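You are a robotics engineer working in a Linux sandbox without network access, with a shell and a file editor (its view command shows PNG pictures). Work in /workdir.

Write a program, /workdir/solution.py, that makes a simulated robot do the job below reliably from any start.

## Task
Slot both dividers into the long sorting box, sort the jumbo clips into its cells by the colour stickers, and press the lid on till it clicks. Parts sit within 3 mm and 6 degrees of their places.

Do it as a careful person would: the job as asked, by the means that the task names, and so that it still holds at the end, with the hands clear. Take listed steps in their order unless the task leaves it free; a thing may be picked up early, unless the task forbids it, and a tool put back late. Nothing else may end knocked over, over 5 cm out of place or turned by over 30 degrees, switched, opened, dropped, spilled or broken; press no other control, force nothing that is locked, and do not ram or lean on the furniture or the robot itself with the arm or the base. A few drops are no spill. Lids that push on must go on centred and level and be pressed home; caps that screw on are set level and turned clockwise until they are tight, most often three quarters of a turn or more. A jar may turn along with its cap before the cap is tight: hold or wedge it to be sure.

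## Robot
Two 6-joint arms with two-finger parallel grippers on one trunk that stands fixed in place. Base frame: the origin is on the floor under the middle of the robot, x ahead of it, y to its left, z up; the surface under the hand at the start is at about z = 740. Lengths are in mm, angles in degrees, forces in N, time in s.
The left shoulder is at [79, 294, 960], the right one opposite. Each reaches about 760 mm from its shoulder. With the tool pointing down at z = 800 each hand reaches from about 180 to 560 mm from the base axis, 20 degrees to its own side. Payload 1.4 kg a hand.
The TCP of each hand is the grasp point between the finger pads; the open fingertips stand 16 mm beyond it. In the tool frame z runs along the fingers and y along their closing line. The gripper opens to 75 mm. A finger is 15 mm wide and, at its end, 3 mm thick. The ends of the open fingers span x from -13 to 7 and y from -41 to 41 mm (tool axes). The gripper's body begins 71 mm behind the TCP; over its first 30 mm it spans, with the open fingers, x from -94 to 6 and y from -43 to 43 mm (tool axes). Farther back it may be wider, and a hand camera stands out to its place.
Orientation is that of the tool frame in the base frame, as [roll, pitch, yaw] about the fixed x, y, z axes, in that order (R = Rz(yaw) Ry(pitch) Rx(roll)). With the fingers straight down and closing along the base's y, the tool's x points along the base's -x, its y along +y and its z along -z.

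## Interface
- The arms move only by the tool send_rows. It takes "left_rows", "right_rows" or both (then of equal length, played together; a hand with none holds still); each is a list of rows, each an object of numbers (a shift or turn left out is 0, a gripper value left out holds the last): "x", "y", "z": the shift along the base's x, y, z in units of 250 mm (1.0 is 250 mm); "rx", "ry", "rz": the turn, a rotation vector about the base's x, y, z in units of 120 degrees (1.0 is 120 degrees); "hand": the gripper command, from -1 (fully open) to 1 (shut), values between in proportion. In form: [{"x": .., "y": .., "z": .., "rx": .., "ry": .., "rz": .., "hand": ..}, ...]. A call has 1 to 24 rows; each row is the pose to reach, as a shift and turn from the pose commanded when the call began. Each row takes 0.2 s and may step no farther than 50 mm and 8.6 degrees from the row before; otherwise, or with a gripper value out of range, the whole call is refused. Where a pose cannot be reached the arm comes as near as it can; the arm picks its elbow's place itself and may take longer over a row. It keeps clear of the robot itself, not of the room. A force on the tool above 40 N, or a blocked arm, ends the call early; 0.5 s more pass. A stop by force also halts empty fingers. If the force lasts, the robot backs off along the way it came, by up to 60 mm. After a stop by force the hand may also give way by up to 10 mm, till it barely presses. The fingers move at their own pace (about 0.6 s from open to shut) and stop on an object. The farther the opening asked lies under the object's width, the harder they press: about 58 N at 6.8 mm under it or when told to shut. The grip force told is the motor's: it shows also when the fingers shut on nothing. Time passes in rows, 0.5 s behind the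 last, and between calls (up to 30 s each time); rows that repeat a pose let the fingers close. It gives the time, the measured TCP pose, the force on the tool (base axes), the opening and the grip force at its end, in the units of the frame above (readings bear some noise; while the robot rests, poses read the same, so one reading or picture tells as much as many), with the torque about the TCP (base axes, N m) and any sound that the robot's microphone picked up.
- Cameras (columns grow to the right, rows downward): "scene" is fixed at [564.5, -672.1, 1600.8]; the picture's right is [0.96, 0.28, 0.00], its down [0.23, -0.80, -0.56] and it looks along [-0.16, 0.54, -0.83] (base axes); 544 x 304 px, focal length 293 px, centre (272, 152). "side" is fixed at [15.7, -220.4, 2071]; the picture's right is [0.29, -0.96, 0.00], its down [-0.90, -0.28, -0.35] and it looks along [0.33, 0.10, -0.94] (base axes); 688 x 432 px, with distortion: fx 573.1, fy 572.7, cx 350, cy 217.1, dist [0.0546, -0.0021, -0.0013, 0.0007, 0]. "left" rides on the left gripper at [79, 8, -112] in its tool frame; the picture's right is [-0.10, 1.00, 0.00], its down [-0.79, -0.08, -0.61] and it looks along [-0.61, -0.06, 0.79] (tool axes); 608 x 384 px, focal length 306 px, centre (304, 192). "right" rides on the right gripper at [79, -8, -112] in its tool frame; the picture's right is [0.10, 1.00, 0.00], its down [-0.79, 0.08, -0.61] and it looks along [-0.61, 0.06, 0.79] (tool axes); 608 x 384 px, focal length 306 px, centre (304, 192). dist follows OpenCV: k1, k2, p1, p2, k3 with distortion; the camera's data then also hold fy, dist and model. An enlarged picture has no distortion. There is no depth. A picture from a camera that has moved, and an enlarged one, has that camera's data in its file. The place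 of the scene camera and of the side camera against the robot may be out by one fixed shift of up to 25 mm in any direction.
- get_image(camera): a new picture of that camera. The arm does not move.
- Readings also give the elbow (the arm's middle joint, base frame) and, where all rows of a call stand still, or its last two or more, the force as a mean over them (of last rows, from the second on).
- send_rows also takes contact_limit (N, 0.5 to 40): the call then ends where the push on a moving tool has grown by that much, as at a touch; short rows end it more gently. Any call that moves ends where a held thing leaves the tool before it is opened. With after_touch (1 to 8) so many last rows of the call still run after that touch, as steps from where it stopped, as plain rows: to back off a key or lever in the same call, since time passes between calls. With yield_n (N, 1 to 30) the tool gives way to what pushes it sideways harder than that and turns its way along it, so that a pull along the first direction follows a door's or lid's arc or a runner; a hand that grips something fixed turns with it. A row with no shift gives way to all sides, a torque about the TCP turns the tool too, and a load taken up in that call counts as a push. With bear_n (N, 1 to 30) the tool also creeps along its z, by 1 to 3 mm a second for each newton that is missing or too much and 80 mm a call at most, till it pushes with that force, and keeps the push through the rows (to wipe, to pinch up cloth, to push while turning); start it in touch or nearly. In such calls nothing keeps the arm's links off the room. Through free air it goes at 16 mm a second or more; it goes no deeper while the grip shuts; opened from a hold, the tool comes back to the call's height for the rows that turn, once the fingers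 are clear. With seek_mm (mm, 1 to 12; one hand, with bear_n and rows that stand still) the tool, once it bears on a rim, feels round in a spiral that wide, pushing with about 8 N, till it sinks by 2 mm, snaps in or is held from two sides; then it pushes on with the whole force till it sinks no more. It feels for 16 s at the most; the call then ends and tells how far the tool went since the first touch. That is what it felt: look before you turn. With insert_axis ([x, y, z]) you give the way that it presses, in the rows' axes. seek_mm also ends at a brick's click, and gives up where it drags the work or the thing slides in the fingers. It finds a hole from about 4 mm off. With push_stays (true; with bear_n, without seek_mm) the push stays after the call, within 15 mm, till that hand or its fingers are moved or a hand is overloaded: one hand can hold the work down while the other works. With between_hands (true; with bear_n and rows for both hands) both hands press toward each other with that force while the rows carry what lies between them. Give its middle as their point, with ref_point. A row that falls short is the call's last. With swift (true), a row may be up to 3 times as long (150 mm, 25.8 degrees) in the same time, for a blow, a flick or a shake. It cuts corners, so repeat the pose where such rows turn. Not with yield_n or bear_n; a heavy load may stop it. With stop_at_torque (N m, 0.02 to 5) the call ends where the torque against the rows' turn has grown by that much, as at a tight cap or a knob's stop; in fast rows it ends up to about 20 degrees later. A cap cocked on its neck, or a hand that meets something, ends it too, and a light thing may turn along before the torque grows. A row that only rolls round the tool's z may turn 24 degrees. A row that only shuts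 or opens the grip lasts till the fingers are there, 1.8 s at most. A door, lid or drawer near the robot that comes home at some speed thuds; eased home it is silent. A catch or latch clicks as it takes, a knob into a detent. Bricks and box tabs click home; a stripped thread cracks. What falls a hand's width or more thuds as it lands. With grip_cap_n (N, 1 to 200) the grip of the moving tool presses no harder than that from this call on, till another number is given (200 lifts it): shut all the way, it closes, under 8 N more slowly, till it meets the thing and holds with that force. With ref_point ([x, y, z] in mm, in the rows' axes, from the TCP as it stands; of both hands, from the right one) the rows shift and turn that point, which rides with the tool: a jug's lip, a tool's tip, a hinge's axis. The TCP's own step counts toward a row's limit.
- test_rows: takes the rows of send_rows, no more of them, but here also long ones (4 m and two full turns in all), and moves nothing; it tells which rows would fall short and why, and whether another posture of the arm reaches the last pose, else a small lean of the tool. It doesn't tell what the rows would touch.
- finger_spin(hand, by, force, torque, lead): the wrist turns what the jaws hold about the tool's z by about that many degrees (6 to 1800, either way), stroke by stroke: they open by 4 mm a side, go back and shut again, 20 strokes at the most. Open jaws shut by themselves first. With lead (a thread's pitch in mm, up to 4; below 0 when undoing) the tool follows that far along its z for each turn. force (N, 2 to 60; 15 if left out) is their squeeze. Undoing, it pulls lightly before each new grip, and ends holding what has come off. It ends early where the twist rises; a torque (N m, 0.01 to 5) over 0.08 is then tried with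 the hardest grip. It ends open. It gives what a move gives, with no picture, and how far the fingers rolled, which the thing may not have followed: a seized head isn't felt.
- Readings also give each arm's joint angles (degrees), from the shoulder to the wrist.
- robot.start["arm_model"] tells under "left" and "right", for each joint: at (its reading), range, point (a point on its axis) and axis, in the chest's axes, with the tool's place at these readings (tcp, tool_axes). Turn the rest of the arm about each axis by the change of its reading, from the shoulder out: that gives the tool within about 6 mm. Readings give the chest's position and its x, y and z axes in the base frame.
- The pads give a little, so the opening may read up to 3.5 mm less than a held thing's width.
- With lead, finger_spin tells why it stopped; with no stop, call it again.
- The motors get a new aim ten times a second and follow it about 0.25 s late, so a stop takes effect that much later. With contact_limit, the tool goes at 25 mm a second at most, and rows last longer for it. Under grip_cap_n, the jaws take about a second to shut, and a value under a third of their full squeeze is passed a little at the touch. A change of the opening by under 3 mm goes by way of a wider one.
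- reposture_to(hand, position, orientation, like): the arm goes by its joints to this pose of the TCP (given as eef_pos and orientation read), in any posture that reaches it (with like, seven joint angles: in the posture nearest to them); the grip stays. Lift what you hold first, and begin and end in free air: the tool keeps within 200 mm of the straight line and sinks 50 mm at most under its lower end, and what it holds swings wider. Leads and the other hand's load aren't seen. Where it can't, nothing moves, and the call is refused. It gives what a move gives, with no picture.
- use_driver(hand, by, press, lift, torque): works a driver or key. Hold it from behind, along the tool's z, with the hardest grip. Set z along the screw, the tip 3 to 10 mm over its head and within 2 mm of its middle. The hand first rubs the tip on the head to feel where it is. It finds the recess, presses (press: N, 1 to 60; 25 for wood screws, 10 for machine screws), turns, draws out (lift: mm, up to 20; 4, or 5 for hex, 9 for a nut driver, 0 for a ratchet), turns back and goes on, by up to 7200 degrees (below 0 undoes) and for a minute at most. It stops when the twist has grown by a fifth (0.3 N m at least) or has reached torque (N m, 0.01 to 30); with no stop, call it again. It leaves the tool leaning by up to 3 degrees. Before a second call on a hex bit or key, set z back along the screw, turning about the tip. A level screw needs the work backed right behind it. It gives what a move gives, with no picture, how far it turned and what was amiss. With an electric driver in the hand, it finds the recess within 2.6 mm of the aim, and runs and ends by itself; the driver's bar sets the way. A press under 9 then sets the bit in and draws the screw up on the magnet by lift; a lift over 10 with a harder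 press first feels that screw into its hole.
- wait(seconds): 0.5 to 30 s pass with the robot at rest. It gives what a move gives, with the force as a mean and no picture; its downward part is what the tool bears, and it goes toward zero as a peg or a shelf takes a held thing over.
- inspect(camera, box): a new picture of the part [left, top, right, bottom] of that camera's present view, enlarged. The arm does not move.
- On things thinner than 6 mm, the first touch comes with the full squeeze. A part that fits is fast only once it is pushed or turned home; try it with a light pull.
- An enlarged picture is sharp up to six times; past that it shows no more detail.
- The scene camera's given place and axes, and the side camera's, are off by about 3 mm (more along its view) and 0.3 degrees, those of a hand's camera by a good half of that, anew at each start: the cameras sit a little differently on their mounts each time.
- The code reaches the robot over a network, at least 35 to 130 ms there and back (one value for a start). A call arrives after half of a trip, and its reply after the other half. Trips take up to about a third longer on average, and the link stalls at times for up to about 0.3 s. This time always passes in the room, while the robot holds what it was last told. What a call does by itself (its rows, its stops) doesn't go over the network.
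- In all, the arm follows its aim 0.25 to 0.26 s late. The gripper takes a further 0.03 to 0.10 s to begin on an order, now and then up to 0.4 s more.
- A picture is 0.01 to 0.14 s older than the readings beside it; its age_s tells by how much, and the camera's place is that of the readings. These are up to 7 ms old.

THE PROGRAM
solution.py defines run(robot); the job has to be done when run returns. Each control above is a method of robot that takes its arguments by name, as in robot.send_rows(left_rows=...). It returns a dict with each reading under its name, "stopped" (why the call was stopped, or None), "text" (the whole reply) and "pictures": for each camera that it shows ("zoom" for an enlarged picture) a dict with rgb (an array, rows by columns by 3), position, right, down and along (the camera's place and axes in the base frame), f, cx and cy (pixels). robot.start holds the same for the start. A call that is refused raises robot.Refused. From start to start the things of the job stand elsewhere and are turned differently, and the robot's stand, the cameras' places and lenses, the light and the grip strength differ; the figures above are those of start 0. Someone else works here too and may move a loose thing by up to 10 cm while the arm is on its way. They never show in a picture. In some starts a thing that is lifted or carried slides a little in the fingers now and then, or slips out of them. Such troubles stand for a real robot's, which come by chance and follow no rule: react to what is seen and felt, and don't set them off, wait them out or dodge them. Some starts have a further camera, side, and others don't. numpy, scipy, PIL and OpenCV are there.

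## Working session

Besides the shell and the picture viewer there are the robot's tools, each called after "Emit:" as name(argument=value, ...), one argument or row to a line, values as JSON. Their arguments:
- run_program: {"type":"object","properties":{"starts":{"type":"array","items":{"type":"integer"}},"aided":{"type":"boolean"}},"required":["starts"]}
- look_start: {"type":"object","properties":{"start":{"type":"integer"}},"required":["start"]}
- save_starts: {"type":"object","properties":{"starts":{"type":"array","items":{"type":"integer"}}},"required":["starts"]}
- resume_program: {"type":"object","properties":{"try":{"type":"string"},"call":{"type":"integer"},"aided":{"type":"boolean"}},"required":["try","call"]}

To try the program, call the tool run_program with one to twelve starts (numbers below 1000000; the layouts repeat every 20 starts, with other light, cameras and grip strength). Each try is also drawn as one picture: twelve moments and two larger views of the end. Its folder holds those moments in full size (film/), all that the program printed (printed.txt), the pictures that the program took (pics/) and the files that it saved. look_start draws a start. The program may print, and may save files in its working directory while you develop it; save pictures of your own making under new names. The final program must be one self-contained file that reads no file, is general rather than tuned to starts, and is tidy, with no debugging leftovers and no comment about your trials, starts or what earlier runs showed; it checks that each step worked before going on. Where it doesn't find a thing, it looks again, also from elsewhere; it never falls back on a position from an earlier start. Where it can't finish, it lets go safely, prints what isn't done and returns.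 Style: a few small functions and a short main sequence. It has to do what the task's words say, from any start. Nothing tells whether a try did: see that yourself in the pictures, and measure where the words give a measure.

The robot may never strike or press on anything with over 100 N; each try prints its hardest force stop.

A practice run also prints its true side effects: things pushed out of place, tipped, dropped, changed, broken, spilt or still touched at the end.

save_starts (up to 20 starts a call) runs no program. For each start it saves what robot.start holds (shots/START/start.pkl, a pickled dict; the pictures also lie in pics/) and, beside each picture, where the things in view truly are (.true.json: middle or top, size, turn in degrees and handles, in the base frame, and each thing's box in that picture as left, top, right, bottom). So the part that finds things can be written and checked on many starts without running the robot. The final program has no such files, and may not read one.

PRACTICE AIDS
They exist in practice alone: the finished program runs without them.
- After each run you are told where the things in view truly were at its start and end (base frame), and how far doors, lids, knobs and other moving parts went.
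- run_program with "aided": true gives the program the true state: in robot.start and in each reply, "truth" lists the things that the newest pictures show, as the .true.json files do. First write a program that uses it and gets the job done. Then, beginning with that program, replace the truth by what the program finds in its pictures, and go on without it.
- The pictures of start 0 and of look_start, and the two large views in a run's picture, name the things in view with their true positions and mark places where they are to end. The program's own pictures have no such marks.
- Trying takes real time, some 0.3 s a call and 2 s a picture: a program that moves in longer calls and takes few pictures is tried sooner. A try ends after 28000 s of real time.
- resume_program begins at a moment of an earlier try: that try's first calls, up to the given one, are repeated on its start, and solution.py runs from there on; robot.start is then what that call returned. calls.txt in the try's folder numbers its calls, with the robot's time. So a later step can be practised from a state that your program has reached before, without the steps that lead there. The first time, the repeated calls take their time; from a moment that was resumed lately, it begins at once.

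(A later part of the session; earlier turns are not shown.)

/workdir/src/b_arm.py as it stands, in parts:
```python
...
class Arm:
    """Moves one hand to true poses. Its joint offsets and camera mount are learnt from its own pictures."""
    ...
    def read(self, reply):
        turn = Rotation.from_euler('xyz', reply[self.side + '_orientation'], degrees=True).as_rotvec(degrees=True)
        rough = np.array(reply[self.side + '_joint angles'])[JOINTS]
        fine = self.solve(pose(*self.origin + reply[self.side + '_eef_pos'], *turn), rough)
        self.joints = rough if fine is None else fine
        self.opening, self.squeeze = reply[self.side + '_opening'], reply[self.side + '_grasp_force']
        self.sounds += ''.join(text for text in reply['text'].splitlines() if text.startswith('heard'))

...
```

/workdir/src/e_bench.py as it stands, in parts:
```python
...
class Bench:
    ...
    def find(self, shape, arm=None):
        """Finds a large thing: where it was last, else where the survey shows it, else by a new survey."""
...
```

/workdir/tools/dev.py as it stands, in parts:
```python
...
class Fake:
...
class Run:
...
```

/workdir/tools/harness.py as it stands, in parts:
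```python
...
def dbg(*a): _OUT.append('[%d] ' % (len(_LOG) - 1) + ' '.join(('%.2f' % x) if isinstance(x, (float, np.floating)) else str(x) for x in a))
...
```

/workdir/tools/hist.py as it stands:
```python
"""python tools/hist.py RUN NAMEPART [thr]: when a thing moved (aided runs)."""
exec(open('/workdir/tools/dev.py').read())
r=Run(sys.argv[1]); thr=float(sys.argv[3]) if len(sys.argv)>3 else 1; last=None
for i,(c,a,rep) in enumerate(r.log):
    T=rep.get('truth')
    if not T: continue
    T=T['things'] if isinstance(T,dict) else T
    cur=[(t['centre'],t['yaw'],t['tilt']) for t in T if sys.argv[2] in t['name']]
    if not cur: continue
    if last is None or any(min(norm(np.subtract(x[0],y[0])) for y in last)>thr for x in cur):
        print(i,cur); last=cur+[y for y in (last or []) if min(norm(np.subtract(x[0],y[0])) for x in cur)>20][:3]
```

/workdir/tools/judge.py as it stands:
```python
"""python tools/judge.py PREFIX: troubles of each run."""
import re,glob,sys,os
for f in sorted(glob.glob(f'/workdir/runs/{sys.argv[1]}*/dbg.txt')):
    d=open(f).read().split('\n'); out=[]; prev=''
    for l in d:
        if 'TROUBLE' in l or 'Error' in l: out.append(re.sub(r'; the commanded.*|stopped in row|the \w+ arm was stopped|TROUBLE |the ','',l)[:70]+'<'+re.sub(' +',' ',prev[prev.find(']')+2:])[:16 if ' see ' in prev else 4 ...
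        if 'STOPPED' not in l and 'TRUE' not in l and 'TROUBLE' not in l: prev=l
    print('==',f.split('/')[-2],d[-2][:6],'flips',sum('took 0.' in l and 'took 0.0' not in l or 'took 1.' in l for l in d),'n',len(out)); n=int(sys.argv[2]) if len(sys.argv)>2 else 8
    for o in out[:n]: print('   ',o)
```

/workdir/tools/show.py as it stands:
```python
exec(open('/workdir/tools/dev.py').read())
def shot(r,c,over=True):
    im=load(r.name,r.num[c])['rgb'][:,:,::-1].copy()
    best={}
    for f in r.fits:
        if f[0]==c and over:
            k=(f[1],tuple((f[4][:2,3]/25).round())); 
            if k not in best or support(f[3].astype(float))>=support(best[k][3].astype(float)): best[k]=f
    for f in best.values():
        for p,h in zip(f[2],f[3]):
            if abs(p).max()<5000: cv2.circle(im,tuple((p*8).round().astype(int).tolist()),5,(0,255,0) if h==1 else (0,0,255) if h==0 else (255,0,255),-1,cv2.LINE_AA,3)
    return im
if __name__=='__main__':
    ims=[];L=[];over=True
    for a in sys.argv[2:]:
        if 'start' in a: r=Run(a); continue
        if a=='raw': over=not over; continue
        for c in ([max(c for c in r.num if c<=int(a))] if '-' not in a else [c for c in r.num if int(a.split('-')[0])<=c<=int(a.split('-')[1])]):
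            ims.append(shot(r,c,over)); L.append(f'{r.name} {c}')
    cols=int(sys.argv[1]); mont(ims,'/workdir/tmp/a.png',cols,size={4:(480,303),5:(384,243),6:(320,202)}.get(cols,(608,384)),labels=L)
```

Emit:
run_program(
  starts=[180,183,187,188,190,192,193,194,196,197],
  aided=true,
)

```text
start 180: the program ran to its end; ended at 826 s after 598 calls; force stops 0; side effects: none; picture: runs/021_start180/film.png
truly, at the start (base frame, mm): long sorting box middle [424.0, -113.0, 750.0], turned 176.0 degrees; box divider middle [467.0, -250.0, 755.0], turned -67.0 degrees; box divider middle [487.0, -296.0, 755.0], turned -67.0 degrees; jumbo clip middle [422.0, 181.0, 751.0], turned -111.0 degrees; jumbo clip middle [400.0, 100.0, 751.0], turned 59.0 degrees; jumbo clip middle [467.0, 166.0, 751.0], turned -103.0 degrees; jumbo clip middle [443.0, 85.0, 751.0], turned 90.0 degrees; jumbo clip middle [506.0, 151.0, 751.0], turned -95.0 degrees; jumbo clip middle [483.0, 72.0, 751.0], turned 60.0 degrees; jumbo clip middle [549.0, 137.0, 751.0], turned 75.0 degrees; jumbo clip middle [529.0, 59.0, 751.0], turned -116.0 degrees; jumbo clip middle [595.0, 124.0, 751.0], turned -116.0 degrees; jumbo clip middle [569.0, 43.0, 751.0], turned -116.0 degrees; long box lid middle [480.0, -456.0, 744.0], turned -126.0 degrees; ribbed sorting mat middle [496.0, 112.0, 745.0], turned -107.0 degrees; slotted block middle [477.0, -273.0, 747.0], turned -67.0 degrees
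truly, at the end (base frame, mm): long sorting box middle [426.0, -108.0, 750.0], turned 174.0 degrees; box divider middle [396.0, -105.0, 751.0], turned -6.0 degrees; box divider middle [455.0, -111.0, 751.0], turned -6.0 degrees; jumbo clip middle [366.0, -95.0, 744.0], turned 174.0 degrees; jumbo clip middle [486.0, -101.0, 743.0], turned -5.0 degrees; jumbo clip middle [425.0, -124.0, 744.0], turned -6.0 degrees; jumbo clip middle [425.0, -91.0, 743.0], turned -8.0 degrees; jumbo clip middle [364.0, -114.0, 744.0], turned -6.0 degrees; jumbo clip middle [368.0, -87.0, 743.0], turned -4.0 degrees; jumbo clip middle [427.0, -100.0, 744.0], turned -8.0 degrees; jumbo clip middle [422.0, -122.0, 743.0], turned 177.0 degrees; jumbo clip middle [485.0, -101.0, 744.0], turned -6.0 degrees; jumbo clip middle [362.0, -114.0, 743.0], turned 174.0 degrees; long box lid middle [426.0, -108.0, 758.0], turned 174.0 degrees; slotted block middle [476.0, -271.0, 747.0], turned -67.0 degrees
The dividers are in, the clips are sorted and the lid has clicked on.

start 183: the program ran to its end; ended at 727 s after 569 calls; force stops 0; side effects: none; picture: runs/021_start183/film.png
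truly, at the start (base frame, mm): long sorting box middle [284.0, -70.0, 750.0], turned 33.0 degrees; box divider middle [254.0, -196.0, 755.0], turned -89.0 degrees; box divider middle [255.0, -246.0, 755.0], turned -89.0 degrees; jumbo clip middle [202.0, 201.0, 751.0], turned -94.0 degrees; jumbo clip middle [204.0, 117.0, 751.0], turned 76.0 degrees; jumbo clip middle [248.0, 199.0, 751.0], turned -86.0 degrees; jumbo clip middle [249.0, 115.0, 751.0], turned 107.0 degrees; jumbo clip middle [291.0, 197.0, 751.0], turned -78.0 degrees; jumbo clip middle [291.0, 114.0, 751.0], turned 77.0 degrees; jumbo clip middle [336.0, 196.0, 751.0], turned 92.0 degrees; jumbo clip middle [339.0, 115.0, 751.0], turned -99.0 degrees; jumbo clip middle [384.0, 197.0, 751.0], turned -99.0 degrees; jumbo clip middle [382.0, 112.0, 751.0], turned -99.0 degrees; long box lid middle [373.0, -367.0, 744.0], turned -108.0 degrees; ribbed sorting mat middle [293.0, 156.0, 745.0], turned -90.0 degrees; slotted block middle [254.0, -220.0, 747.0], turned -89.0 degrees
truly, at the end (base frame, mm): long sorting box middle [280.0, -63.0, 750.0], turned 33.0 degrees; box divider middle [305.0, -47.0, 751.0], turned 33.0 degrees; box divider middle [255.0, -80.0, 751.0], turned 33.0 degrees; jumbo clip middle [340.0, -41.0, 744.0], turned -139.0 degrees; jumbo clip middle [230.0, -104.0, 744.0], turned 29.0 degrees; jumbo clip middle [275.0, -53.0, 744.0], turned -156.0 degrees; jumbo clip middle [285.0, -72.0, 743.0], turned 38.0 degrees; jumbo clip middle [322.0, -21.0, 744.0], turned 32.0 degrees; jumbo clip middle [336.0, -42.0, 743.0], turned 33.0 degrees; jumbo clip middle [284.0, -70.0, 744.0], turned 36.0 degrees; jumbo clip middle [275.0, -55.0, 743.0], turned -146.0 degrees; jumbo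 clip middle [236.0, -103.0, 743.0], turned 36.0 degrees; jumbo clip middle [321.0, -23.0, 743.0], turned 34.0 degrees; long box lid middle [280.0, -63.0, 758.0], turned -147.0 degrees; slotted block middle [254.0, -220.0, 747.0], turned -89.0 degrees; ribbed sorting mat middle [332.0, 153.0, 745.0], turned -91.0 degrees
The dividers are in, the clips are sorted and the lid has clicked on.

start 187: the program ran to its end; ended at 573 s after 464 calls; force stops 0; side effects: none; picture: runs/021_start187/film.png
truly, at the start (base frame, mm): long sorting box middle [367.0, -241.0, 750.0], turned 25.0 degrees; box divider middle [284.0, -387.0, 755.0], turned -66.0 degrees; box divider middle [304.0, -433.0, 755.0], turned -66.0 degrees; jumbo clip middle [298.0, 34.0, 751.0], turned -95.0 degrees; jumbo clip middle [299.0, -51.0, 751.0], turned 76.0 degrees; jumbo clip middle [344.0, 31.0, 751.0], turned -86.0 degrees; jumbo clip middle [344.0, -53.0, 751.0], turned 106.0 degrees; jumbo clip middle [387.0, 28.0, 751.0], turned -79.0 degrees; jumbo clip middle [386.0, -54.0, 751.0], turned 76.0 degrees; jumbo clip middle [432.0, 27.0, 751.0], turned 91.0 degrees; jumbo clip middle [434.0, -54.0, 751.0], turned -100.0 degrees; jumbo clip middle [480.0, 27.0, 751.0], turned -99.0 degrees; jumbo clip middle [477.0, -57.0, 751.0], turned -99.0 degrees; long box lid middle [380.0, -427.0, 744.0], turned 90.0 degrees; slotted block middle [294.0, -410.0, 747.0], turned -66.0 degrees; ribbed sorting mat middle [388.0, -12.0, 745.0], turned -91.0 degrees
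truly, at the end (base frame, mm): long sorting box middle [371.0, -244.0, 750.0], turned 23.0 degrees; box divider middle [399.0, -233.0, 751.0], turned 23.0 degrees; box divider middle [344.0, -256.0, 751.0], turned 23.0 degrees; jumbo clip middle [431.0, -233.0, 743.0], turned -174.0 degrees; jumbo clip middle [320.0, -279.0, 747.0], turned 22.0 degrees; jumbo clip middle [367.0, -233.0, 743.0], turned -164.0 degrees; jumbo clip middle [375.0, -256.0, 743.0], turned 22.0 degrees; jumbo clip middle [420.0, -213.0, 743.0], turned -156.0 degrees; jumbo clip middle [430.0, -235.0, 744.0], turned 28.0 degrees; jumbo clip middle [374.0, -255.0, 744.0], turned 21.0 degrees; jumbo clip middle [367.0, -231.0, 744.0], turned -153.0 degrees; jumbo clip middle [321.0, -279.0, 754.0], turned -158.0 degrees; jumbo clip middle [423.0, -213.0, 744.0], turned -150.0 degrees; long box lid middle [371.0, -244.0, 758.0], turned -158.0 degrees; slotted block middle [294.0, -410.0, 747.0], turned -66.0 degrees
The dividers are in, the clips are sorted and the lid has clicked on.

start 188: the program ran to its end; ended at 624 s after 456 calls; force stops 0; side effects: none; picture: runs/021_start188/film.png
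truly, at the start (base frame, mm): long sorting box middle [337.0, -246.0, 750.0], turned -16.0 degrees; box divider middle [308.0, -413.0, 755.0], turned -108.0 degrees; box divider middle [293.0, -461.0, 755.0], turned -108.0 degrees; jumbo clip middle [266.0, 5.0, 751.0], turned -88.0 degrees; jumbo clip middle [277.0, -79.0, 751.0], turned 82.0 degrees; jumbo clip middle [313.0, 8.0, 751.0], turned -80.0 degrees; jumbo clip middle [322.0, -76.0, 751.0], turned 113.0 degrees; jumbo clip middle [355.0, 10.0, 751.0], turned -72.0 degrees; jumbo clip middle [364.0, -72.0, 751.0], turned 83.0 degrees; jumbo clip middle [400.0, 14.0, 751.0], turned 98.0 degrees; jumbo clip middle [412.0, -66.0, 751.0], turned -93.0 degrees; jumbo clip middle [447.0, 20.0, 751.0], turned -93.0 degrees; jumbo clip middle [455.0, -64.0, 751.0], turned -93.0 degrees; long box lid middle [407.0, -437.0, 744.0], turned -100.0 degrees; ribbed sorting mat middle [361.0, -30.0, 745.0], turned -84.0 degrees; slotted block middle [301.0, -437.0, 747.0], turned -108.0 degrees
truly, at the end (base frame, mm): long sorting box middle [340.0, -244.0, 750.0], turned -14.0 degrees; box divider middle [369.0, -252.0, 751.0], turned -14.0 degrees; box divider middle [312.0, -237.0, 751.0], turned -14.0 degrees; jumbo clip middle [398.0, -274.0, 743.0], turned 171.0 degrees; jumbo clip middle [277.0, -243.0, 743.0], turned -14.0 degrees; jumbo clip middle [340.0, -237.0, 743.0], turned 166.0 degrees; jumbo clip middle [338.0, -258.0, 743.0], turned -1.0 degrees; jumbo clip middle [399.0, -247.0, 743.0], turned 167.0 degrees; jumbo clip middle [398.0, -275.0, 744.0], turned -11.0 degrees; jumbo clip middle [335.0, -258.0, 744.0], turned -22.0 degrees; jumbo clip middle [342.0, -226.0, 743.0], turned 166.0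 degrees; jumbo clip middle [279.0, -241.0, 744.0], turned 166.0 degrees; jumbo clip middle [401.0, -247.0, 744.0], turned 166.0 degrees; long box lid middle [340.0, -244.0, 758.0], turned -14.0 degrees; slotted block middle [301.0, -437.0, 747.0], turned -108.0 degrees; sorting chart middle [612.0, -345.0, 873.0], turned -89.0 degrees
The dividers are in, the clips are sorted and the lid has clicked on.

start 190: the program ran to its end; ended at 623 s after 475 calls; force stops 0; side effects: none; picture: runs/021_start190/film.png
truly, at the start (base frame, mm): long sorting box middle [374.0, -93.0, 750.0], turned -17.0 degrees; box divider middle [400.0, -194.0, 755.0], turned -78.0 degrees; box divider middle [410.0, -243.0, 755.0], turned -78.0 degrees; jumbo clip middle [325.0, 143.0, 751.0], turned -95.0 degrees; jumbo clip middle [325.0, 59.0, 751.0], turned 75.0 degrees; jumbo clip middle [371.0, 141.0, 751.0], turned -87.0 degrees; jumbo clip middle [370.0, 56.0, 751.0], turned 106.0 degrees; jumbo clip middle [414.0, 138.0, 751.0], turned -80.0 degrees; jumbo clip middle [412.0, 55.0, 751.0], turned 76.0 degrees; jumbo clip middle [459.0, 136.0, 751.0], turned 90.0 degrees; jumbo clip middle [460.0, 55.0, 751.0], turned -100.0 degrees; jumbo clip middle [507.0, 135.0, 751.0], turned -100.0 degrees; jumbo clip middle [503.0, 51.0, 751.0], turned -100.0 degrees; long box lid middle [586.0, -441.0, 744.0], turned -7.0 degrees; ribbed sorting mat middle [414.0, 97.0, 745.0], turned -91.0 degrees; slotted block middle [405.0, -218.0, 747.0], turned -78.0 degrees
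truly, at the end (base frame, mm): long sorting box middle [375.0, -93.0, 750.0], turned -18.0 degrees; box divider middle [403.0, -102.0, 751.0], turned -17.0 degrees; box divider middle [346.0, -84.0, 751.0], turned 163.0 degrees; jumbo clip middle [431.0, -123.0, 744.0], turned 161.0 degrees; jumbo clip middle [314.0, -84.0, 743.0], turned -13.0 degrees; jumbo clip middle [377.0, -80.0, 744.0], turned 162.0 degrees; jumbo clip middle [369.0, -104.0, 743.0], turned -32.0 degrees; jumbo clip middle [433.0, -99.0, 743.0], turned -19.0 degrees; jumbo clip middle [427.0, -123.0, 743.0], turned -17.0 degrees; jumbo clip middle [369.0, -105.0, 744.0], turned 162.0 degrees; jumbo clip middle [378.0, -84.0, 743.0], turned 167.0 degrees; jumbo clip middle [313.0, -81.0, 744.0], turned -20.0 degrees; jumbo clip middle [432.0, -99.0, 744.0], turned -18.0 degrees; long box lid middle [375.0, -93.0, 758.0], turned -18.0 degrees; slotted block middle [405.0, -218.0, 747.0], turned -78.0 degrees
The dividers are in, the clips are sorted and the lid has clicked on.

start 192: the program ran to its end; ended at 647 s after 490 calls; force stops 0; side effects: none; picture: runs/021_start192/film.png
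truly, at the start (base frame, mm): long sorting box middle [414.0, -110.0, 750.0], turned -27.0 degrees; box divider middle [317.0, -224.0, 755.0], turned -60.0 degrees; box divider middle [342.0, -268.0, 755.0], turned -60.0 degrees; jumbo clip middle [321.0, 186.0, 751.0], turned -106.0 degrees; jumbo clip middle [305.0, 103.0, 751.0], turned 65.0 degrees; jumbo clip middle [366.0, 175.0, 751.0], turned -97.0 degrees; jumbo clip middle [350.0, 93.0, 751.0], turned 95.0 degrees; jumbo clip middle [407.0, 164.0, 751.0], turned -90.0 degrees; jumbo clip middle [390.0, 83.0, 751.0], turned 65.0 degrees; jumbo clip middle [451.0, 154.0, 751.0], turned 80.0 degrees; jumbo clip middle [438.0, 74.0, 751.0], turned -111.0 degrees; jumbo clip middle [498.0, 145.0, 751.0], turned -110.0 degrees; jumbo clip middle [479.0, 63.0, 751.0], turned -110.0 degrees; long box lid middle [406.0, -394.0, 744.0], turned 10.0 degrees; ribbed sorting mat middle [400.0, 124.0, 745.0], turned -102.0 degrees; slotted block middle [330.0, -246.0, 747.0], turned -60.0 degrees
truly, at the end (base frame, mm): long sorting box middle [411.0, -118.0, 750.0], turned -31.0 degrees; box divider middle [437.0, -134.0, 751.0], turned -31.0 degrees; box divider middle [385.0, -103.0, 751.0], turned -31.0 degrees; jumbo clip middle [453.0, -159.0, 744.0], turned 154.0 degrees; jumbo clip middle [351.0, -97.0, 743.0], turned -30.0 degrees; jumbo clip middle [416.0, -107.0, 747.0], turned -30.0 degrees; jumbo clip middle [403.0, -128.0, 743.0], turned -37.0 degrees; jumbo clip middle [465.0, -138.0, 744.0], turned -29.0 degrees; jumbo clip middle [455.0, -156.0, 743.0], turned -31.0 degrees; jumbo clip middle [401.0, -129.0, 744.0], turned 148.0 degrees; jumbo clip middle [419.0, -107.0, 747.0], turned 149.0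 degrees; jumbo clip middle [354.0, -99.0, 744.0], turned 150.0 degrees; jumbo clip middle [465.0, -136.0, 743.0], turned 151.0 degrees; long box lid middle [411.0, -118.0, 758.0], turned -31.0 degrees; slotted block middle [329.0, -245.0, 747.0], turned -59.0 degrees; ribbed sorting mat middle [401.0, 124.0, 745.0], turned -102.0 degrees
The dividers are in, the clips are sorted and the lid has clicked on.

start 193: the program ran to its end; ended at 617 s after 478 calls; force stops 0; side effects: none; picture: runs/021_start193/film.png
truly, at the start (base frame, mm): long sorting box middle [425.0, -176.0, 750.0], turned 160.0 degrees; box divider middle [468.0, -360.0, 755.0], turned -127.0 degrees; box divider middle [438.0, -400.0, 755.0], turned -127.0 degrees; jumbo clip middle [311.0, 58.0, 751.0], turned -85.0 degrees; jumbo clip middle [326.0, -25.0, 751.0], turned 85.0 degrees; jumbo clip middle [358.0, 64.0, 751.0], turned -77.0 degrees; jumbo clip middle [371.0, -20.0, 751.0], turned 116.0 degrees; jumbo clip middle [400.0, 68.0, 751.0], turned -70.0 degrees; jumbo clip middle [413.0, -14.0, 751.0], turned 86.0 degrees; jumbo clip middle [445.0, 74.0, 751.0], turned 100.0 degrees; jumbo clip middle [460.0, -6.0, 751.0], turned -90.0 degrees; jumbo clip middle [492.0, 82.0, 751.0], turned -90.0 degrees; jumbo clip middle [503.0, -2.0, 751.0], turned -90.0 degrees; long box lid middle [420.0, -545.0, 744.0], turned 16.0 degrees; ribbed sorting mat middle [408.0, 28.0, 745.0], turned -81.0 degrees; slotted block middle [453.0, -380.0, 747.0], turned -127.0 degrees
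truly, at the end (base frame, mm): long sorting box middle [424.0, -180.0, 750.0], turned 159.0 degrees; box divider middle [396.0, -169.0, 751.0], turned 159.0 degrees; box divider middle [452.0, -191.0, 751.0], turned 159.0 degrees; jumbo clip middle [372.0, -149.0, 743.0], turned 165.0 degrees; jumbo clip middle [482.0, -192.0, 743.0], turned -20.0 degrees; jumbo clip middle [418.0, -194.0, 743.0], turned 162.0 degrees; jumbo clip middle [429.0, -170.0, 743.0], turned -22.0 degrees; jumbo clip middle [364.0, -170.0, 743.0], turned 158.0 degrees; jumbo clip middle [373.0, -152.0, 744.0], turned -16.0 degrees; jumbo clip middle [427.0, -168.0, 744.0], turned -20.0 degrees; jumbo clip middle [417.0, -197.0, 744.0], turned 159.0 degrees; jumbo clip middle [482.0, -190.0, 744.0], turned 158.0 degrees; jumbo clip middle [364.0, -170.0, 744.0], turned 160.0 degrees; long box lid middle [424.0, -180.0, 758.0], turned -21.0 degrees; slotted block middle [452.0, -381.0, 747.0], turned -127.0 degrees
The dividers are in, the clips are sorted and the lid has clicked on.

start 194: the program ran to its end; ended at 378 s after 298 calls; force stops 0; side effects: jumbo mat is still touched; jumbo yellow is still touched; picture: runs/021_start194/film.png
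truly, at the start (base frame, mm): long sorting box middle [457.0, -159.0, 750.0], turned -86.0 degrees; box divider middle [375.0, -241.0, 755.0], turned -80.0 degrees; box divider middle [384.0, -290.0, 755.0], turned -80.0 degrees; jumbo clip middle [316.0, 121.0, 751.0], turned -73.0 degrees; jumbo clip middle [348.0, 43.0, 751.0], turned 97.0 degrees; jumbo clip middle [361.0, 136.0, 751.0], turned -65.0 degrees; jumbo clip middle [391.0, 57.0, 751.0], turned 128.0 degrees; jumbo clip middle [401.0, 149.0, 751.0], turned -57.0 degrees; jumbo clip middle [431.0, 71.0, 751.0], turned 98.0 degrees; jumbo clip middle [444.0, 164.0, 751.0], turned 113.0 degrees; jumbo clip middle [475.0, 90.0, 751.0], turned -78.0 degrees; jumbo clip middle [488.0, 182.0, 751.0], turned -78.0 degrees; jumbo clip middle [517.0, 102.0, 751.0], turned -78.0 degrees; long box lid middle [514.0, -436.0, 744.0], turned 105.0 degrees; ribbed sorting mat middle [417.0, 111.0, 745.0], turned -69.0 degrees; slotted block middle [379.0, -265.0, 747.0], turned -80.0 degrees
truly, at the end (base frame, mm): long sorting box middle [453.0, -158.0, 750.0], turned -87.0 degrees; box divider middle [455.0, -188.0, 751.0], turned -87.0 degrees; box divider middle [452.0, -129.0, 751.0], turned 94.0 degrees; jumbo clip middle [445.0, -216.0, 743.0], turned -85.0 degrees; jumbo clip middle [435.0, -102.0, 743.0], turned 94.0 degrees; jumbo clip middle [471.0, -158.0, 743.0], turned -84.0 degrees; jumbo clip middle [442.0, -160.0, 743.0], turned 89.0 degrees; jumbo clip middle [402.0, 149.0, 752.0], turned -57.0 degrees; jumbo clip middle [444.0, -217.0, 744.0], turned 93.0 degrees; jumbo clip middle [444.0, 164.0, 751.0], turned 112.0 degrees; jumbo clip middle [475.0, 90.0, 751.0], turned -78.0 degrees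; jumbo clip middle [488.0, 182.0, 751.0], turned -78.0 degrees; jumbo clip middle [517.0, 102.0, 751.0], turned -78.0 degrees; long box lid middle [514.0, -436.0, 744.0], turned 105.0 degrees; ribbed sorting mat middle [417.0, 111.0, 745.0], turned -69.0 degrees; sorting chart middle [674.0, -82.0, 873.0], turned -91.0 degrees
Not done: clips, lid (the right arm cannot reach [407. 146. 806.]).

start 196: the program ran to its end; ended at 942 s after 778 calls; force stops 0; side effects: none; picture: runs/021_start196/film.png
truly, at the start (base frame, mm): long sorting box middle [468.0, -142.0, 750.0], turned -104.0 degrees; box divider middle [491.0, -308.0, 755.0], turned -83.0 degrees; box divider middle [497.0, -358.0, 755.0], turned -83.0 degrees; jumbo clip middle [359.0, 120.0, 751.0], turned -79.0 degrees; jumbo clip middle [383.0, 39.0, 751.0], turned 92.0 degrees; jumbo clip middle [404.0, 131.0, 751.0], turned -70.0 degrees; jumbo clip middle [427.0, 49.0, 751.0], turned 122.0 degrees; jumbo clip middle [446.0, 139.0, 751.0], turned -63.0 degrees; jumbo clip middle [468.0, 60.0, 751.0], turned 92.0 degrees; jumbo clip middle [490.0, 151.0, 751.0], turned 107.0 degrees; jumbo clip middle [514.0, 74.0, 751.0], turned -84.0 degrees; jumbo clip middle [535.0, 164.0, 751.0], turned -83.0 degrees; jumbo clip middle [556.0, 82.0, 751.0], turned -83.0 degrees; long box lid middle [468.0, -456.0, 744.0], turned -2.0 degrees; ribbed sorting mat middle [458.0, 101.0, 745.0], turned -75.0 degrees; slotted block middle [494.0, -333.0, 747.0], turned -83.0 degrees
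truly, at the end (base frame, mm): long sorting box middle [468.0, -140.0, 750.0], turned -105.0 degrees; box divider middle [460.0, -169.0, 751.0], turned -106.0 degrees; box divider middle [476.0, -112.0, 751.0], turned -105.0 degrees; jumbo clip middle [437.0, -194.0, 743.0], turned -105.0 degrees; jumbo clip middle [470.0, -81.0, 747.0], turned 75.0 degrees; jumbo clip middle [480.0, -146.0, 743.0], turned -105.0 degrees; jumbo clip middle [457.0, -138.0, 743.0], turned 77.0 degrees; jumbo clip middle [467.0, -201.0, 743.0], turned -102.0 degrees; jumbo clip middle [446.0, -193.0, 744.0], turned 76.0 degrees; jumbo clip middle [453.0, -138.0, 744.0], turned 75.0 degrees; jumbo clip middle [481.0, -142.0, 744.0], turned -100.0 degrees; jumbo clip middle [472.0, -71.0, 758.0], turned -103.0 degrees; jumbo clip middle [470.0, -201.0, 744.0], turned -105.0 degrees; long box lid middle [416.0, -284.0, 755.0], turned 23.0 degrees; slotted block middle [494.0, -333.0, 747.0], turned -83.0 degrees
Not done: lid (the lid is nowhere to be seen).

start 197: the program ran to its end; ended at 693 s after 508 calls; force stops 0; side effects: none; picture: runs/021_start197/film.png
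truly, at the start (base frame, mm): long sorting box middle [339.0, -100.0, 750.0], turned -33.0 degrees; box divider middle [230.0, -244.0, 755.0], turned -124.0 degrees; box divider middle [202.0, -286.0, 755.0], turned -124.0 degrees; jumbo clip middle [245.0, 139.0, 751.0], turned -96.0 degrees; jumbo clip middle [244.0, 55.0, 751.0], turned 74.0 degrees; jumbo clip middle [291.0, 136.0, 751.0], turned -88.0 degrees; jumbo clip middle [289.0, 52.0, 751.0], turned 105.0 degrees; jumbo clip middle [334.0, 132.0, 751.0], turned -80.0 degrees; jumbo clip middle [331.0, 49.0, 751.0], turned 75.0 degrees; jumbo clip middle [379.0, 130.0, 751.0], turned 90.0 degrees; jumbo clip middle [379.0, 49.0, 751.0], turned -101.0 degrees; jumbo clip middle [427.0, 129.0, 751.0], turned -101.0 degrees; jumbo clip middle [422.0, 44.0, 751.0], turned -101.0 degrees; long box lid middle [363.0, -403.0, 744.0], turned -88.0 degrees; slotted block middle [216.0, -265.0, 747.0], turned -124.0 degrees; ribbed sorting mat middle [334.0, 91.0, 745.0], turned -92.0 degrees
truly, at the end (base frame, mm): long sorting box middle [334.0, -106.0, 750.0], turned -32.0 degrees; box divider middle [309.0, -91.0, 751.0], turned 148.0 degrees; box divider middle [359.0, -122.0, 751.0], turned 149.0 degrees; jumbo clip middle [378.0, -141.0, 744.0], turned 148.0 degrees; jumbo clip middle [279.0, -86.0, 743.0], turned 145.0 degrees; jumbo clip middle [339.0, -96.0, 744.0], turned 149.0 degrees; jumbo clip middle [323.0, -120.0, 743.0], turned -32.0 degrees; jumbo clip middle [388.0, -126.0, 744.0], turned 148.0 degrees; jumbo clip middle [379.0, -145.0, 743.0], turned -27.0 degrees; jumbo clip middle [330.0, -112.0, 743.0], turned -32.0 degrees; jumbo clip middle [339.0, -95.0, 743.0], turned 148.0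 degrees; jumbo clip middle [278.0, -81.0, 744.0], turned -35.0 degrees; jumbo clip middle [389.0, -125.0, 743.0], turned 148.0 degrees; long box lid middle [334.0, -106.0, 758.0], turned -32.0 degrees; slotted block middle [239.0, -232.0, 747.0], turned -124.0 degrees; inner lead USB-A plug middle [570.0, -632.0, 754.0], turned 90.0 degrees
The dividers are in, the clips are sorted and the lid has clicked on.
```

```bash
cd /workdir; python tools/judge.py 021 6; grep -v "see box" runs/021_start194/dbg.txt | tail -16 | cut -c1-130
```

```text
== 021_start180 [594]  flips 2 n 1
    [398] a clip lies out of reach<perched 0.44 17.71
== 021_start183 [565]  flips 0 n 2
    [147] a clip lies out of reach<see clip 0.32 [1
    [222] a clip lies out of reach<perched 0.47 18.91
== 021_start187 [460]  flips 1 n 0
== 021_start188 [452]  flips 0 n 0
== 021_start190 [471]  flips 0 n 0
== 021_start192 [486]  flips 2 n 0
== 021_start193 [474]  flips 1 n 0
== 021_start194 [298]  flips 0 n 5
    [298] right arm cannot reach [407. 146. 806.]<took 10.00 26.10
    [298] right arm cannot reach [407. 146. 806.]<took 10.00 26.10
    [298] right arm cannot reach [407. 146. 806.]<took 10.00 26.10
    [298] right arm cannot reach [407. 146. 806.]<took 10.00 26.10
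    [298] right arm cannot reach [407. 146. 806.]<took 10.00 26.10
== 021_start196 [773]  flips 1 n 13
    [532] set_lid lid does not go over rim<LID 0.80 [-0.56 -0.32 -0.25 -0.56 0.17 -0.85
    [546] set_lid lid does not go over rim<LID 0.83 [-1.74 1.29 0.39 -1.75 1.02 -1.56]
    [562] set_lid lid does not go over rim<LID 0.88 [-1.42 1.76 -0.23 -1.43 2.27 -0.98]
    [578] set_lid lid does not go over rim<LID 0.83 [-0.87 0.79 -0.28 -0.87 0.87 0.15]
    [596] set_lid lid does not go over rim<LID 0.85 [-1.87 0.94 0.2 -1.88 1.82 -1.92]
    [614] put_on lid does not go over rim<LID 0.89 [-1.26 1.99 0.03 -1.26 1.87 -0.48]
== 021_start197 [504]  flips 2 n 0
[288] perched 0.54 14.17
[290] see clip 1.00 [-6.67  0.    1.99 -0.18 -0.14  4.3 ] 751.99
[290] tint [0.01 0.77]
[290] CLIP 4 4 right [  0. -35.] [404.36 147.97 751.99]
[292] see clip 1.00 [ 1.21 -0.13  0.07  0.05  0.17  0.32] 752.06
[294] see clip 1.00 [-0.17 -0.53 -0.31 -0.02  0.15 -0.11] 751.75
[294] miss [ 1.27 -0.87  8.84]
[296] see clip 1.00 [ 0.34  0.44  0.11 -0.01  0.17  0.03] 751.86
[296] miss [ 0.29 -0.75 11.43]
[297] short 1.92
[298] took 10.00 26.10
[298] TROUBLE the right arm cannot reach [407. 146. 806.]
[298] TROUBLE the right arm cannot reach [407. 146. 806.]
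[298] TROUBLE the right arm cannot reach [407. 146. 806.]
[298] TROUBLE the right arm cannot reach [407. 146. 806.]
[298] TROUBLE the right arm cannot reach [407. 146. 806.]
```

```bash
cd /workdir && grep "CLIP\|took\|perched" runs/021_start196/dbg.txt | cut -c1-70 | sed -n 3,32p | paste - - -; python - <<'E'
exec(open('tools/dev.py').read())
r=Run('021_start194')
for i in (289,291,297,298): print(r.log[i][2]['right_joint angles'])
print(Arm(Fake(14),'right').limits.T)
r=Run('021_start196')
print([n[0] for n in r.notes if n[1]=='cell' and n[3]==0])
E
```

```text
[159] CLIP 0 0 right [  0. -20.] [384.35  40.84 750.46]	[165] took 0.50 34.10	[181] perched 0.47 17.40
[183] CLIP 1 1 right [  0. -20.] [427.52  48.44 750.73]	[191] took 9.40 24.00	[205] perched 0.46 22.80
[207] CLIP 3 3 right [  0. -20.] [360.07 119.42 752.06]	[215] took 9.80 27.10	[231] perched 0.51 16.52
[233] CLIP 3 3 right [  0. -28.] [469.34  58.6  751.59]	[247] took 10.00 26.20	[261] perched 0.54 18.27
[263] CLIP 2 2 right [  0. -28.] [404.54 129.95 752.33]	[269] took 10.00 24.70	[283] perched 0.41 18.00
[285] CLIP 4 4 right [ -7.75 -34.94] [446.02 139.85 751.84]	[291] took 9.60 22.30	[307] perched 0.47 16.33
[309] CLIP 2 2 right [ -7.75 -34.94] [515.11  73.67 751.84]	[315] took 9.90 24.90	[331] perched 0.50 19.43
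[335] CLIP 1 1 left [  0. -20.] [492.13 148.19 746.32]	[343] took 9.90 23.90	[354] CLIP 1 1 right [  0. -20.] [386.9   47.21 750.03]
[360] took 9.90 22.70	[376] perched 0.49 15.97	[380] CLIP 4 4 left [  0. -28.] [558.19  78.06 747.94]
[390] took 9.30 26.00	[402] CLIP 4 4 right [  0. -20.] [383.29  43.6  751.12]	[412] took 10.60 10.60
[46.2, 69.5, 0.0, 37.1, 60.7, 57.6, -68.6]
[46.5, 75.7, 0.0, 28.4, 65.0, 56.9, -72.9]
[46.9, 77.9, 0.0, 30.0, 62.3, 56.7, -72.9]
[46.9, 77.8, 0.0, 30.2, 61.5, 56.8, -72.9]
[[-148.  -88.    2.  -88.    2. -118.]
 [ 173.  118.  175.   88.  178.  118.]]
[181, 471]
```

```bash
cd /workdir && grep -v "see box" runs/021_start196/dbg.txt | sed -n '/^\[44[0-9]\]/,/^\[475\]/p' | cut -c1-110 | tail -12; rm -f tmp/a.png; python tools/show.py 3 raw 021_start196 181 464 471 530 640 700;  python tools/hist.py 021_start196 "box lid" 25 | tail -12
```

```text
[711] find lid 0.37 [ 427.99 -350.86  752.15    0.17   -0.14    6.66]
[713] find lid 0.56 [ 416.7  -289.01  753.35   -0.01   -0.06   22.45]
[715] find lid 0.43 [ 647.8  -273.11  745.71    0.32    0.14   90.91]
[717] find lid 0.34 [ 649.54 -273.91  745.52    0.26    0.16   90.08]
[739] find lid 0.55 [ 417.55 -289.22  749.88    0.05   -0.12   22.28]
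[741] find lid 0.32 [ 498.19 -341.53  748.32    0.02   -0.14    5.1 ]
[743] find lid 0.48 [ 543.1  -337.31  753.01   -0.21   -0.04   -0.07]
[745] find lid 0.41 [ 540.09 -337.    749.39   -0.3     0.02   -0.25]
[767] find lid 0.49 [ 544.36 -338.65  750.89   -0.29   -0.05   -0.28]
[769] find lid 0.28 [ 651.51 -314.4   746.67    0.05    0.11   88.69]
[771] find lid 0.38 [ 429.8  -351.67  749.94    0.04    0.02    9.55]
[773] find lid 0.58 [ 416.49 -288.94  753.5     0.04   -0.03   22.46]
0 [([468.0, -456.0, 744.0], -2.0, 0)]
507 [([468.0, -457.0, 792.0], -2.0, 0)]
509 [([398.0, -125.0, 792.0], 74.0, 0)]
511 [([467.0, -142.0, 793.0], 75.0, 0)]
530 [([468.0, -139.0, 766.0], 75.0, 1)]
617 [([470.0, -452.0, 756.0], -1.0, 1)]
634 [([470.0, -458.0, 791.0], -2.0, 0)]
636 [([416.0, -284.0, 755.0], 23.0, 157)]
```

View /workdir/tmp/a.png

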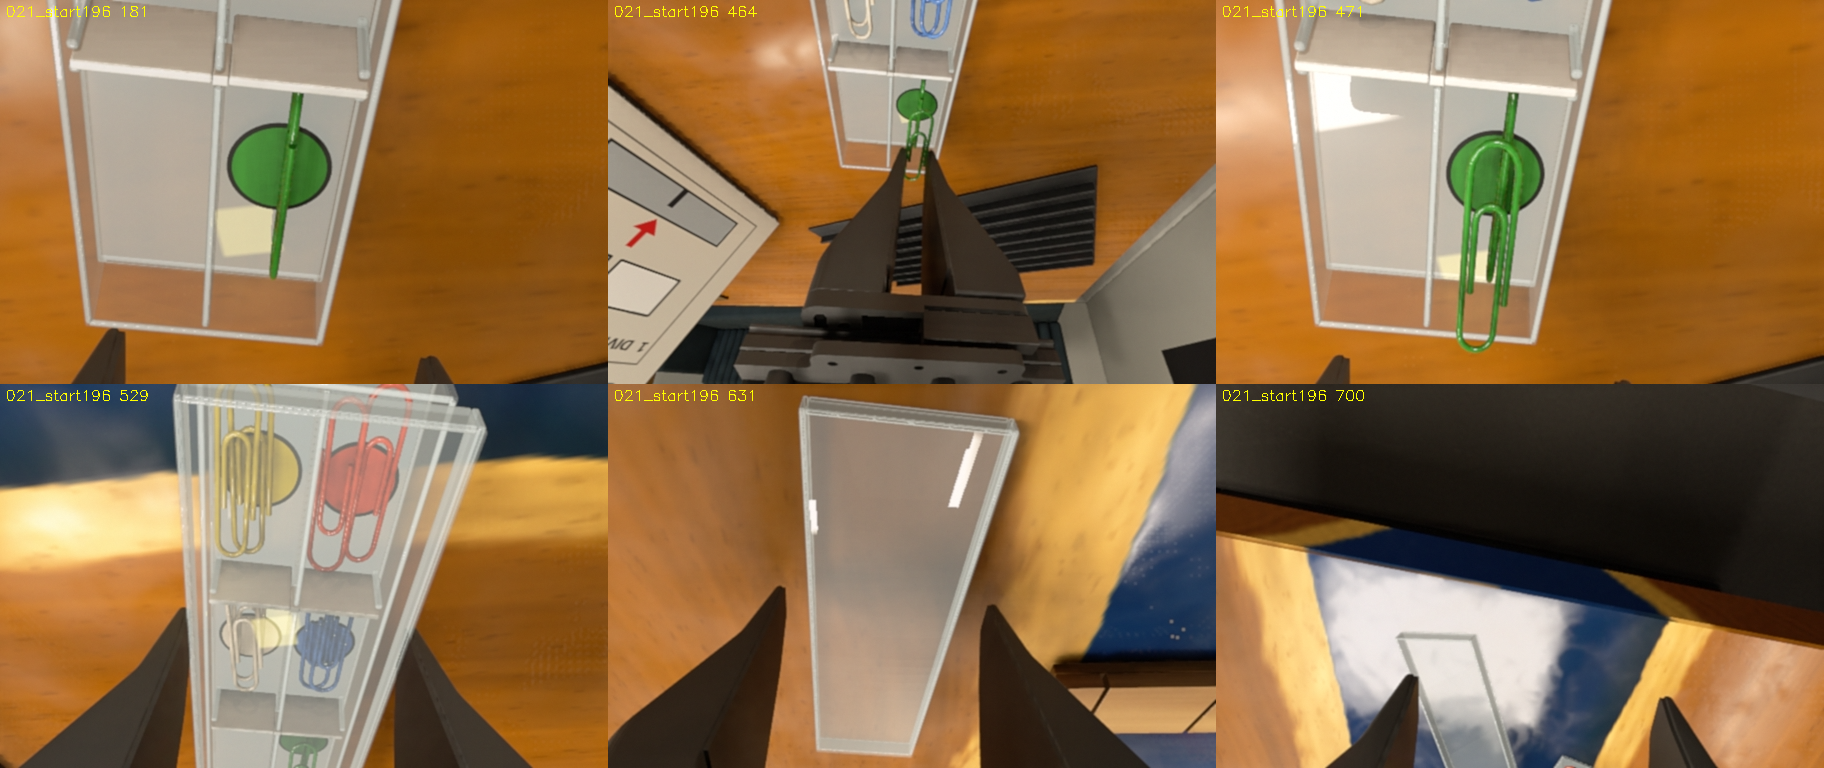

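```bash
cd /workdir && awk -F'[][]' '($2>=446&&$2<=471)||($2>=631&&$2<=640)' runs/021_start196/dbg.txt | grep -v TRUE | cut -c1-120; cat > tmp/inhand.py <<'E'
import glob,re,numpy as np
R=[]
for f in sorted(glob.glob('runs/02[01]*/dbg.txt')):
    d=open(f).read().split('\n'); t=None
    for k,l in enumerate(d):
        n=[float(x) for x in re.findall(r'-?\d+\.\d*',l[l.find(']'):])]
        if 'took' in l: t=n[0]
        elif 'perched' in l or 'CLIP' in l or 'miss' in l: t=None
        elif 'see clip' in l and t and t<13: R.append([t]+n[:7]); t=None
R=np.array(R); np.set_printoptions(precision=2,suppress=True,linewidth=150)
F=R[R[:,0]>5]; print(len(R),len(F)); print(np.percentile(F,[0,2,10,50,90,98,100],axis=0)); print((F[:,1]<.8).mean())
print(np.percentile(F[F[:,1]>.85],[0,2,10,50,90,98,100],axis=0))
E
python tmp/inhand.py
```

```text
[449] see clip 1.00 [ 4.82  4.79  0.76 -0.32  0.21 -0.1 ] 750.76
[449] tint [0.06 0.89]
[449] CLIP 0 0 right [  0. -20.] [383.54  44.69 750.76]
[451] see clip 1.00 [ 0.88  0.45 -0.57 -0.    0.1   0.02] 750.18
[453] see clip 1.00 [ 0.14  0.23 -0.04 -0.02  0.09 -0.06] 750.14
[453] miss [-0.31  0.63 14.81]
[454] short 6.46
[455] took 10.10 22.80
[458] see box 0.61 [ 0.37 -1.04  0.49 -0.05 -0.33 -0.17] 741.79
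[459] see clip 0.82 [-7.24 -0.67 -0.12 -2.36  3.63  0.57] 793.17
[460] see box 0.60 [ 0.02 -0.11  0.27 -0.05 -0.31 -0.02] 741.57
[462] see box 0.60 [-1.87 -1.4  -0.52 -0.17 -0.21 -0.08] 740.78
[462] miss [1.95 1.95 6.49]
[464] see box 0.64 [ 0.43  0.14 -0.63 -0.08 -0.11  0.04] 740.67
[464] miss [-0.25 -1.3   4.5 ]
[470] see box 0.63 [-0.01 -0.21  0.56 -0.11 -0.24  0.09] 741.86
[471] perched 0.71 15.29
[631] see lid 0.99 [ 0.09  0.07  0.01 -0.11  0.02 -0.06] 747.58
[631] miss [ 0.02 -0.1  11.43]
[633] took 54.60 19.20
[636] STOPPED stopped in row 12 (right hand): the held thing left the tool; the commanded pose is now the measured one
[636] TROUBLE set_lid the right arm was stopped: stopped in row 12 (right hand): the held thing left the tool; the comma
[637] TROUBLE set_lid the right hand has no hold
[638] TROUBLE set_lid the right hand has no hold
[639] TROUBLE set_lid the right hand has no hold
[640] TROUBLE set_lid the right hand has no hold
195 180
[[  9.2    0.5  -10.54  -7.6   -1.42  -6.73 -10.26  -5.89]
 [  9.36   0.55  -8.3   -7.22  -0.96  -3.9   -6.48  -5.14]
 [  9.6    0.59  -6.77  -0.7   -0.75  -2.46  -3.75  -3.37]
 [  9.9    0.67  -3.91  -0.1   -0.24  -0.45   0.32  -0.08]
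 [ 10.2    0.82   0.01   0.34   0.17   1.64   2.97   1.36]
 [ 10.5    0.9    2.15   0.99   0.42   3.4    4.49   3.61]
 [ 10.6    1.     7.76   6.34   1.11   4.35   5.43   5.67]]
0.8722222222222222
[[ 9.7   0.86 -5.81 -0.53 -1.15 -6.73 -5.81 -1.06]
 [ 9.72  0.86 -5.77 -0.5  -1.13 -6.31 -5.14 -0.99]
 [ 9.8   0.86 -5.63 -0.36 -1.06 -4.63 -2.47 -0.69]
 [ 9.9   0.9  -3.89 -0.21 -0.81 -3.54  0.78 -0.07]
 [10.2   0.97 -2.12 -0.04 -0.29 -1.7   2.16  0.35]
 [10.36  0.99  0.58 -0.02  0.01 -0.02  2.88  0.54]
 [10.4   1.    1.26 -0.01  0.09  0.4   3.06  0.59]]
```

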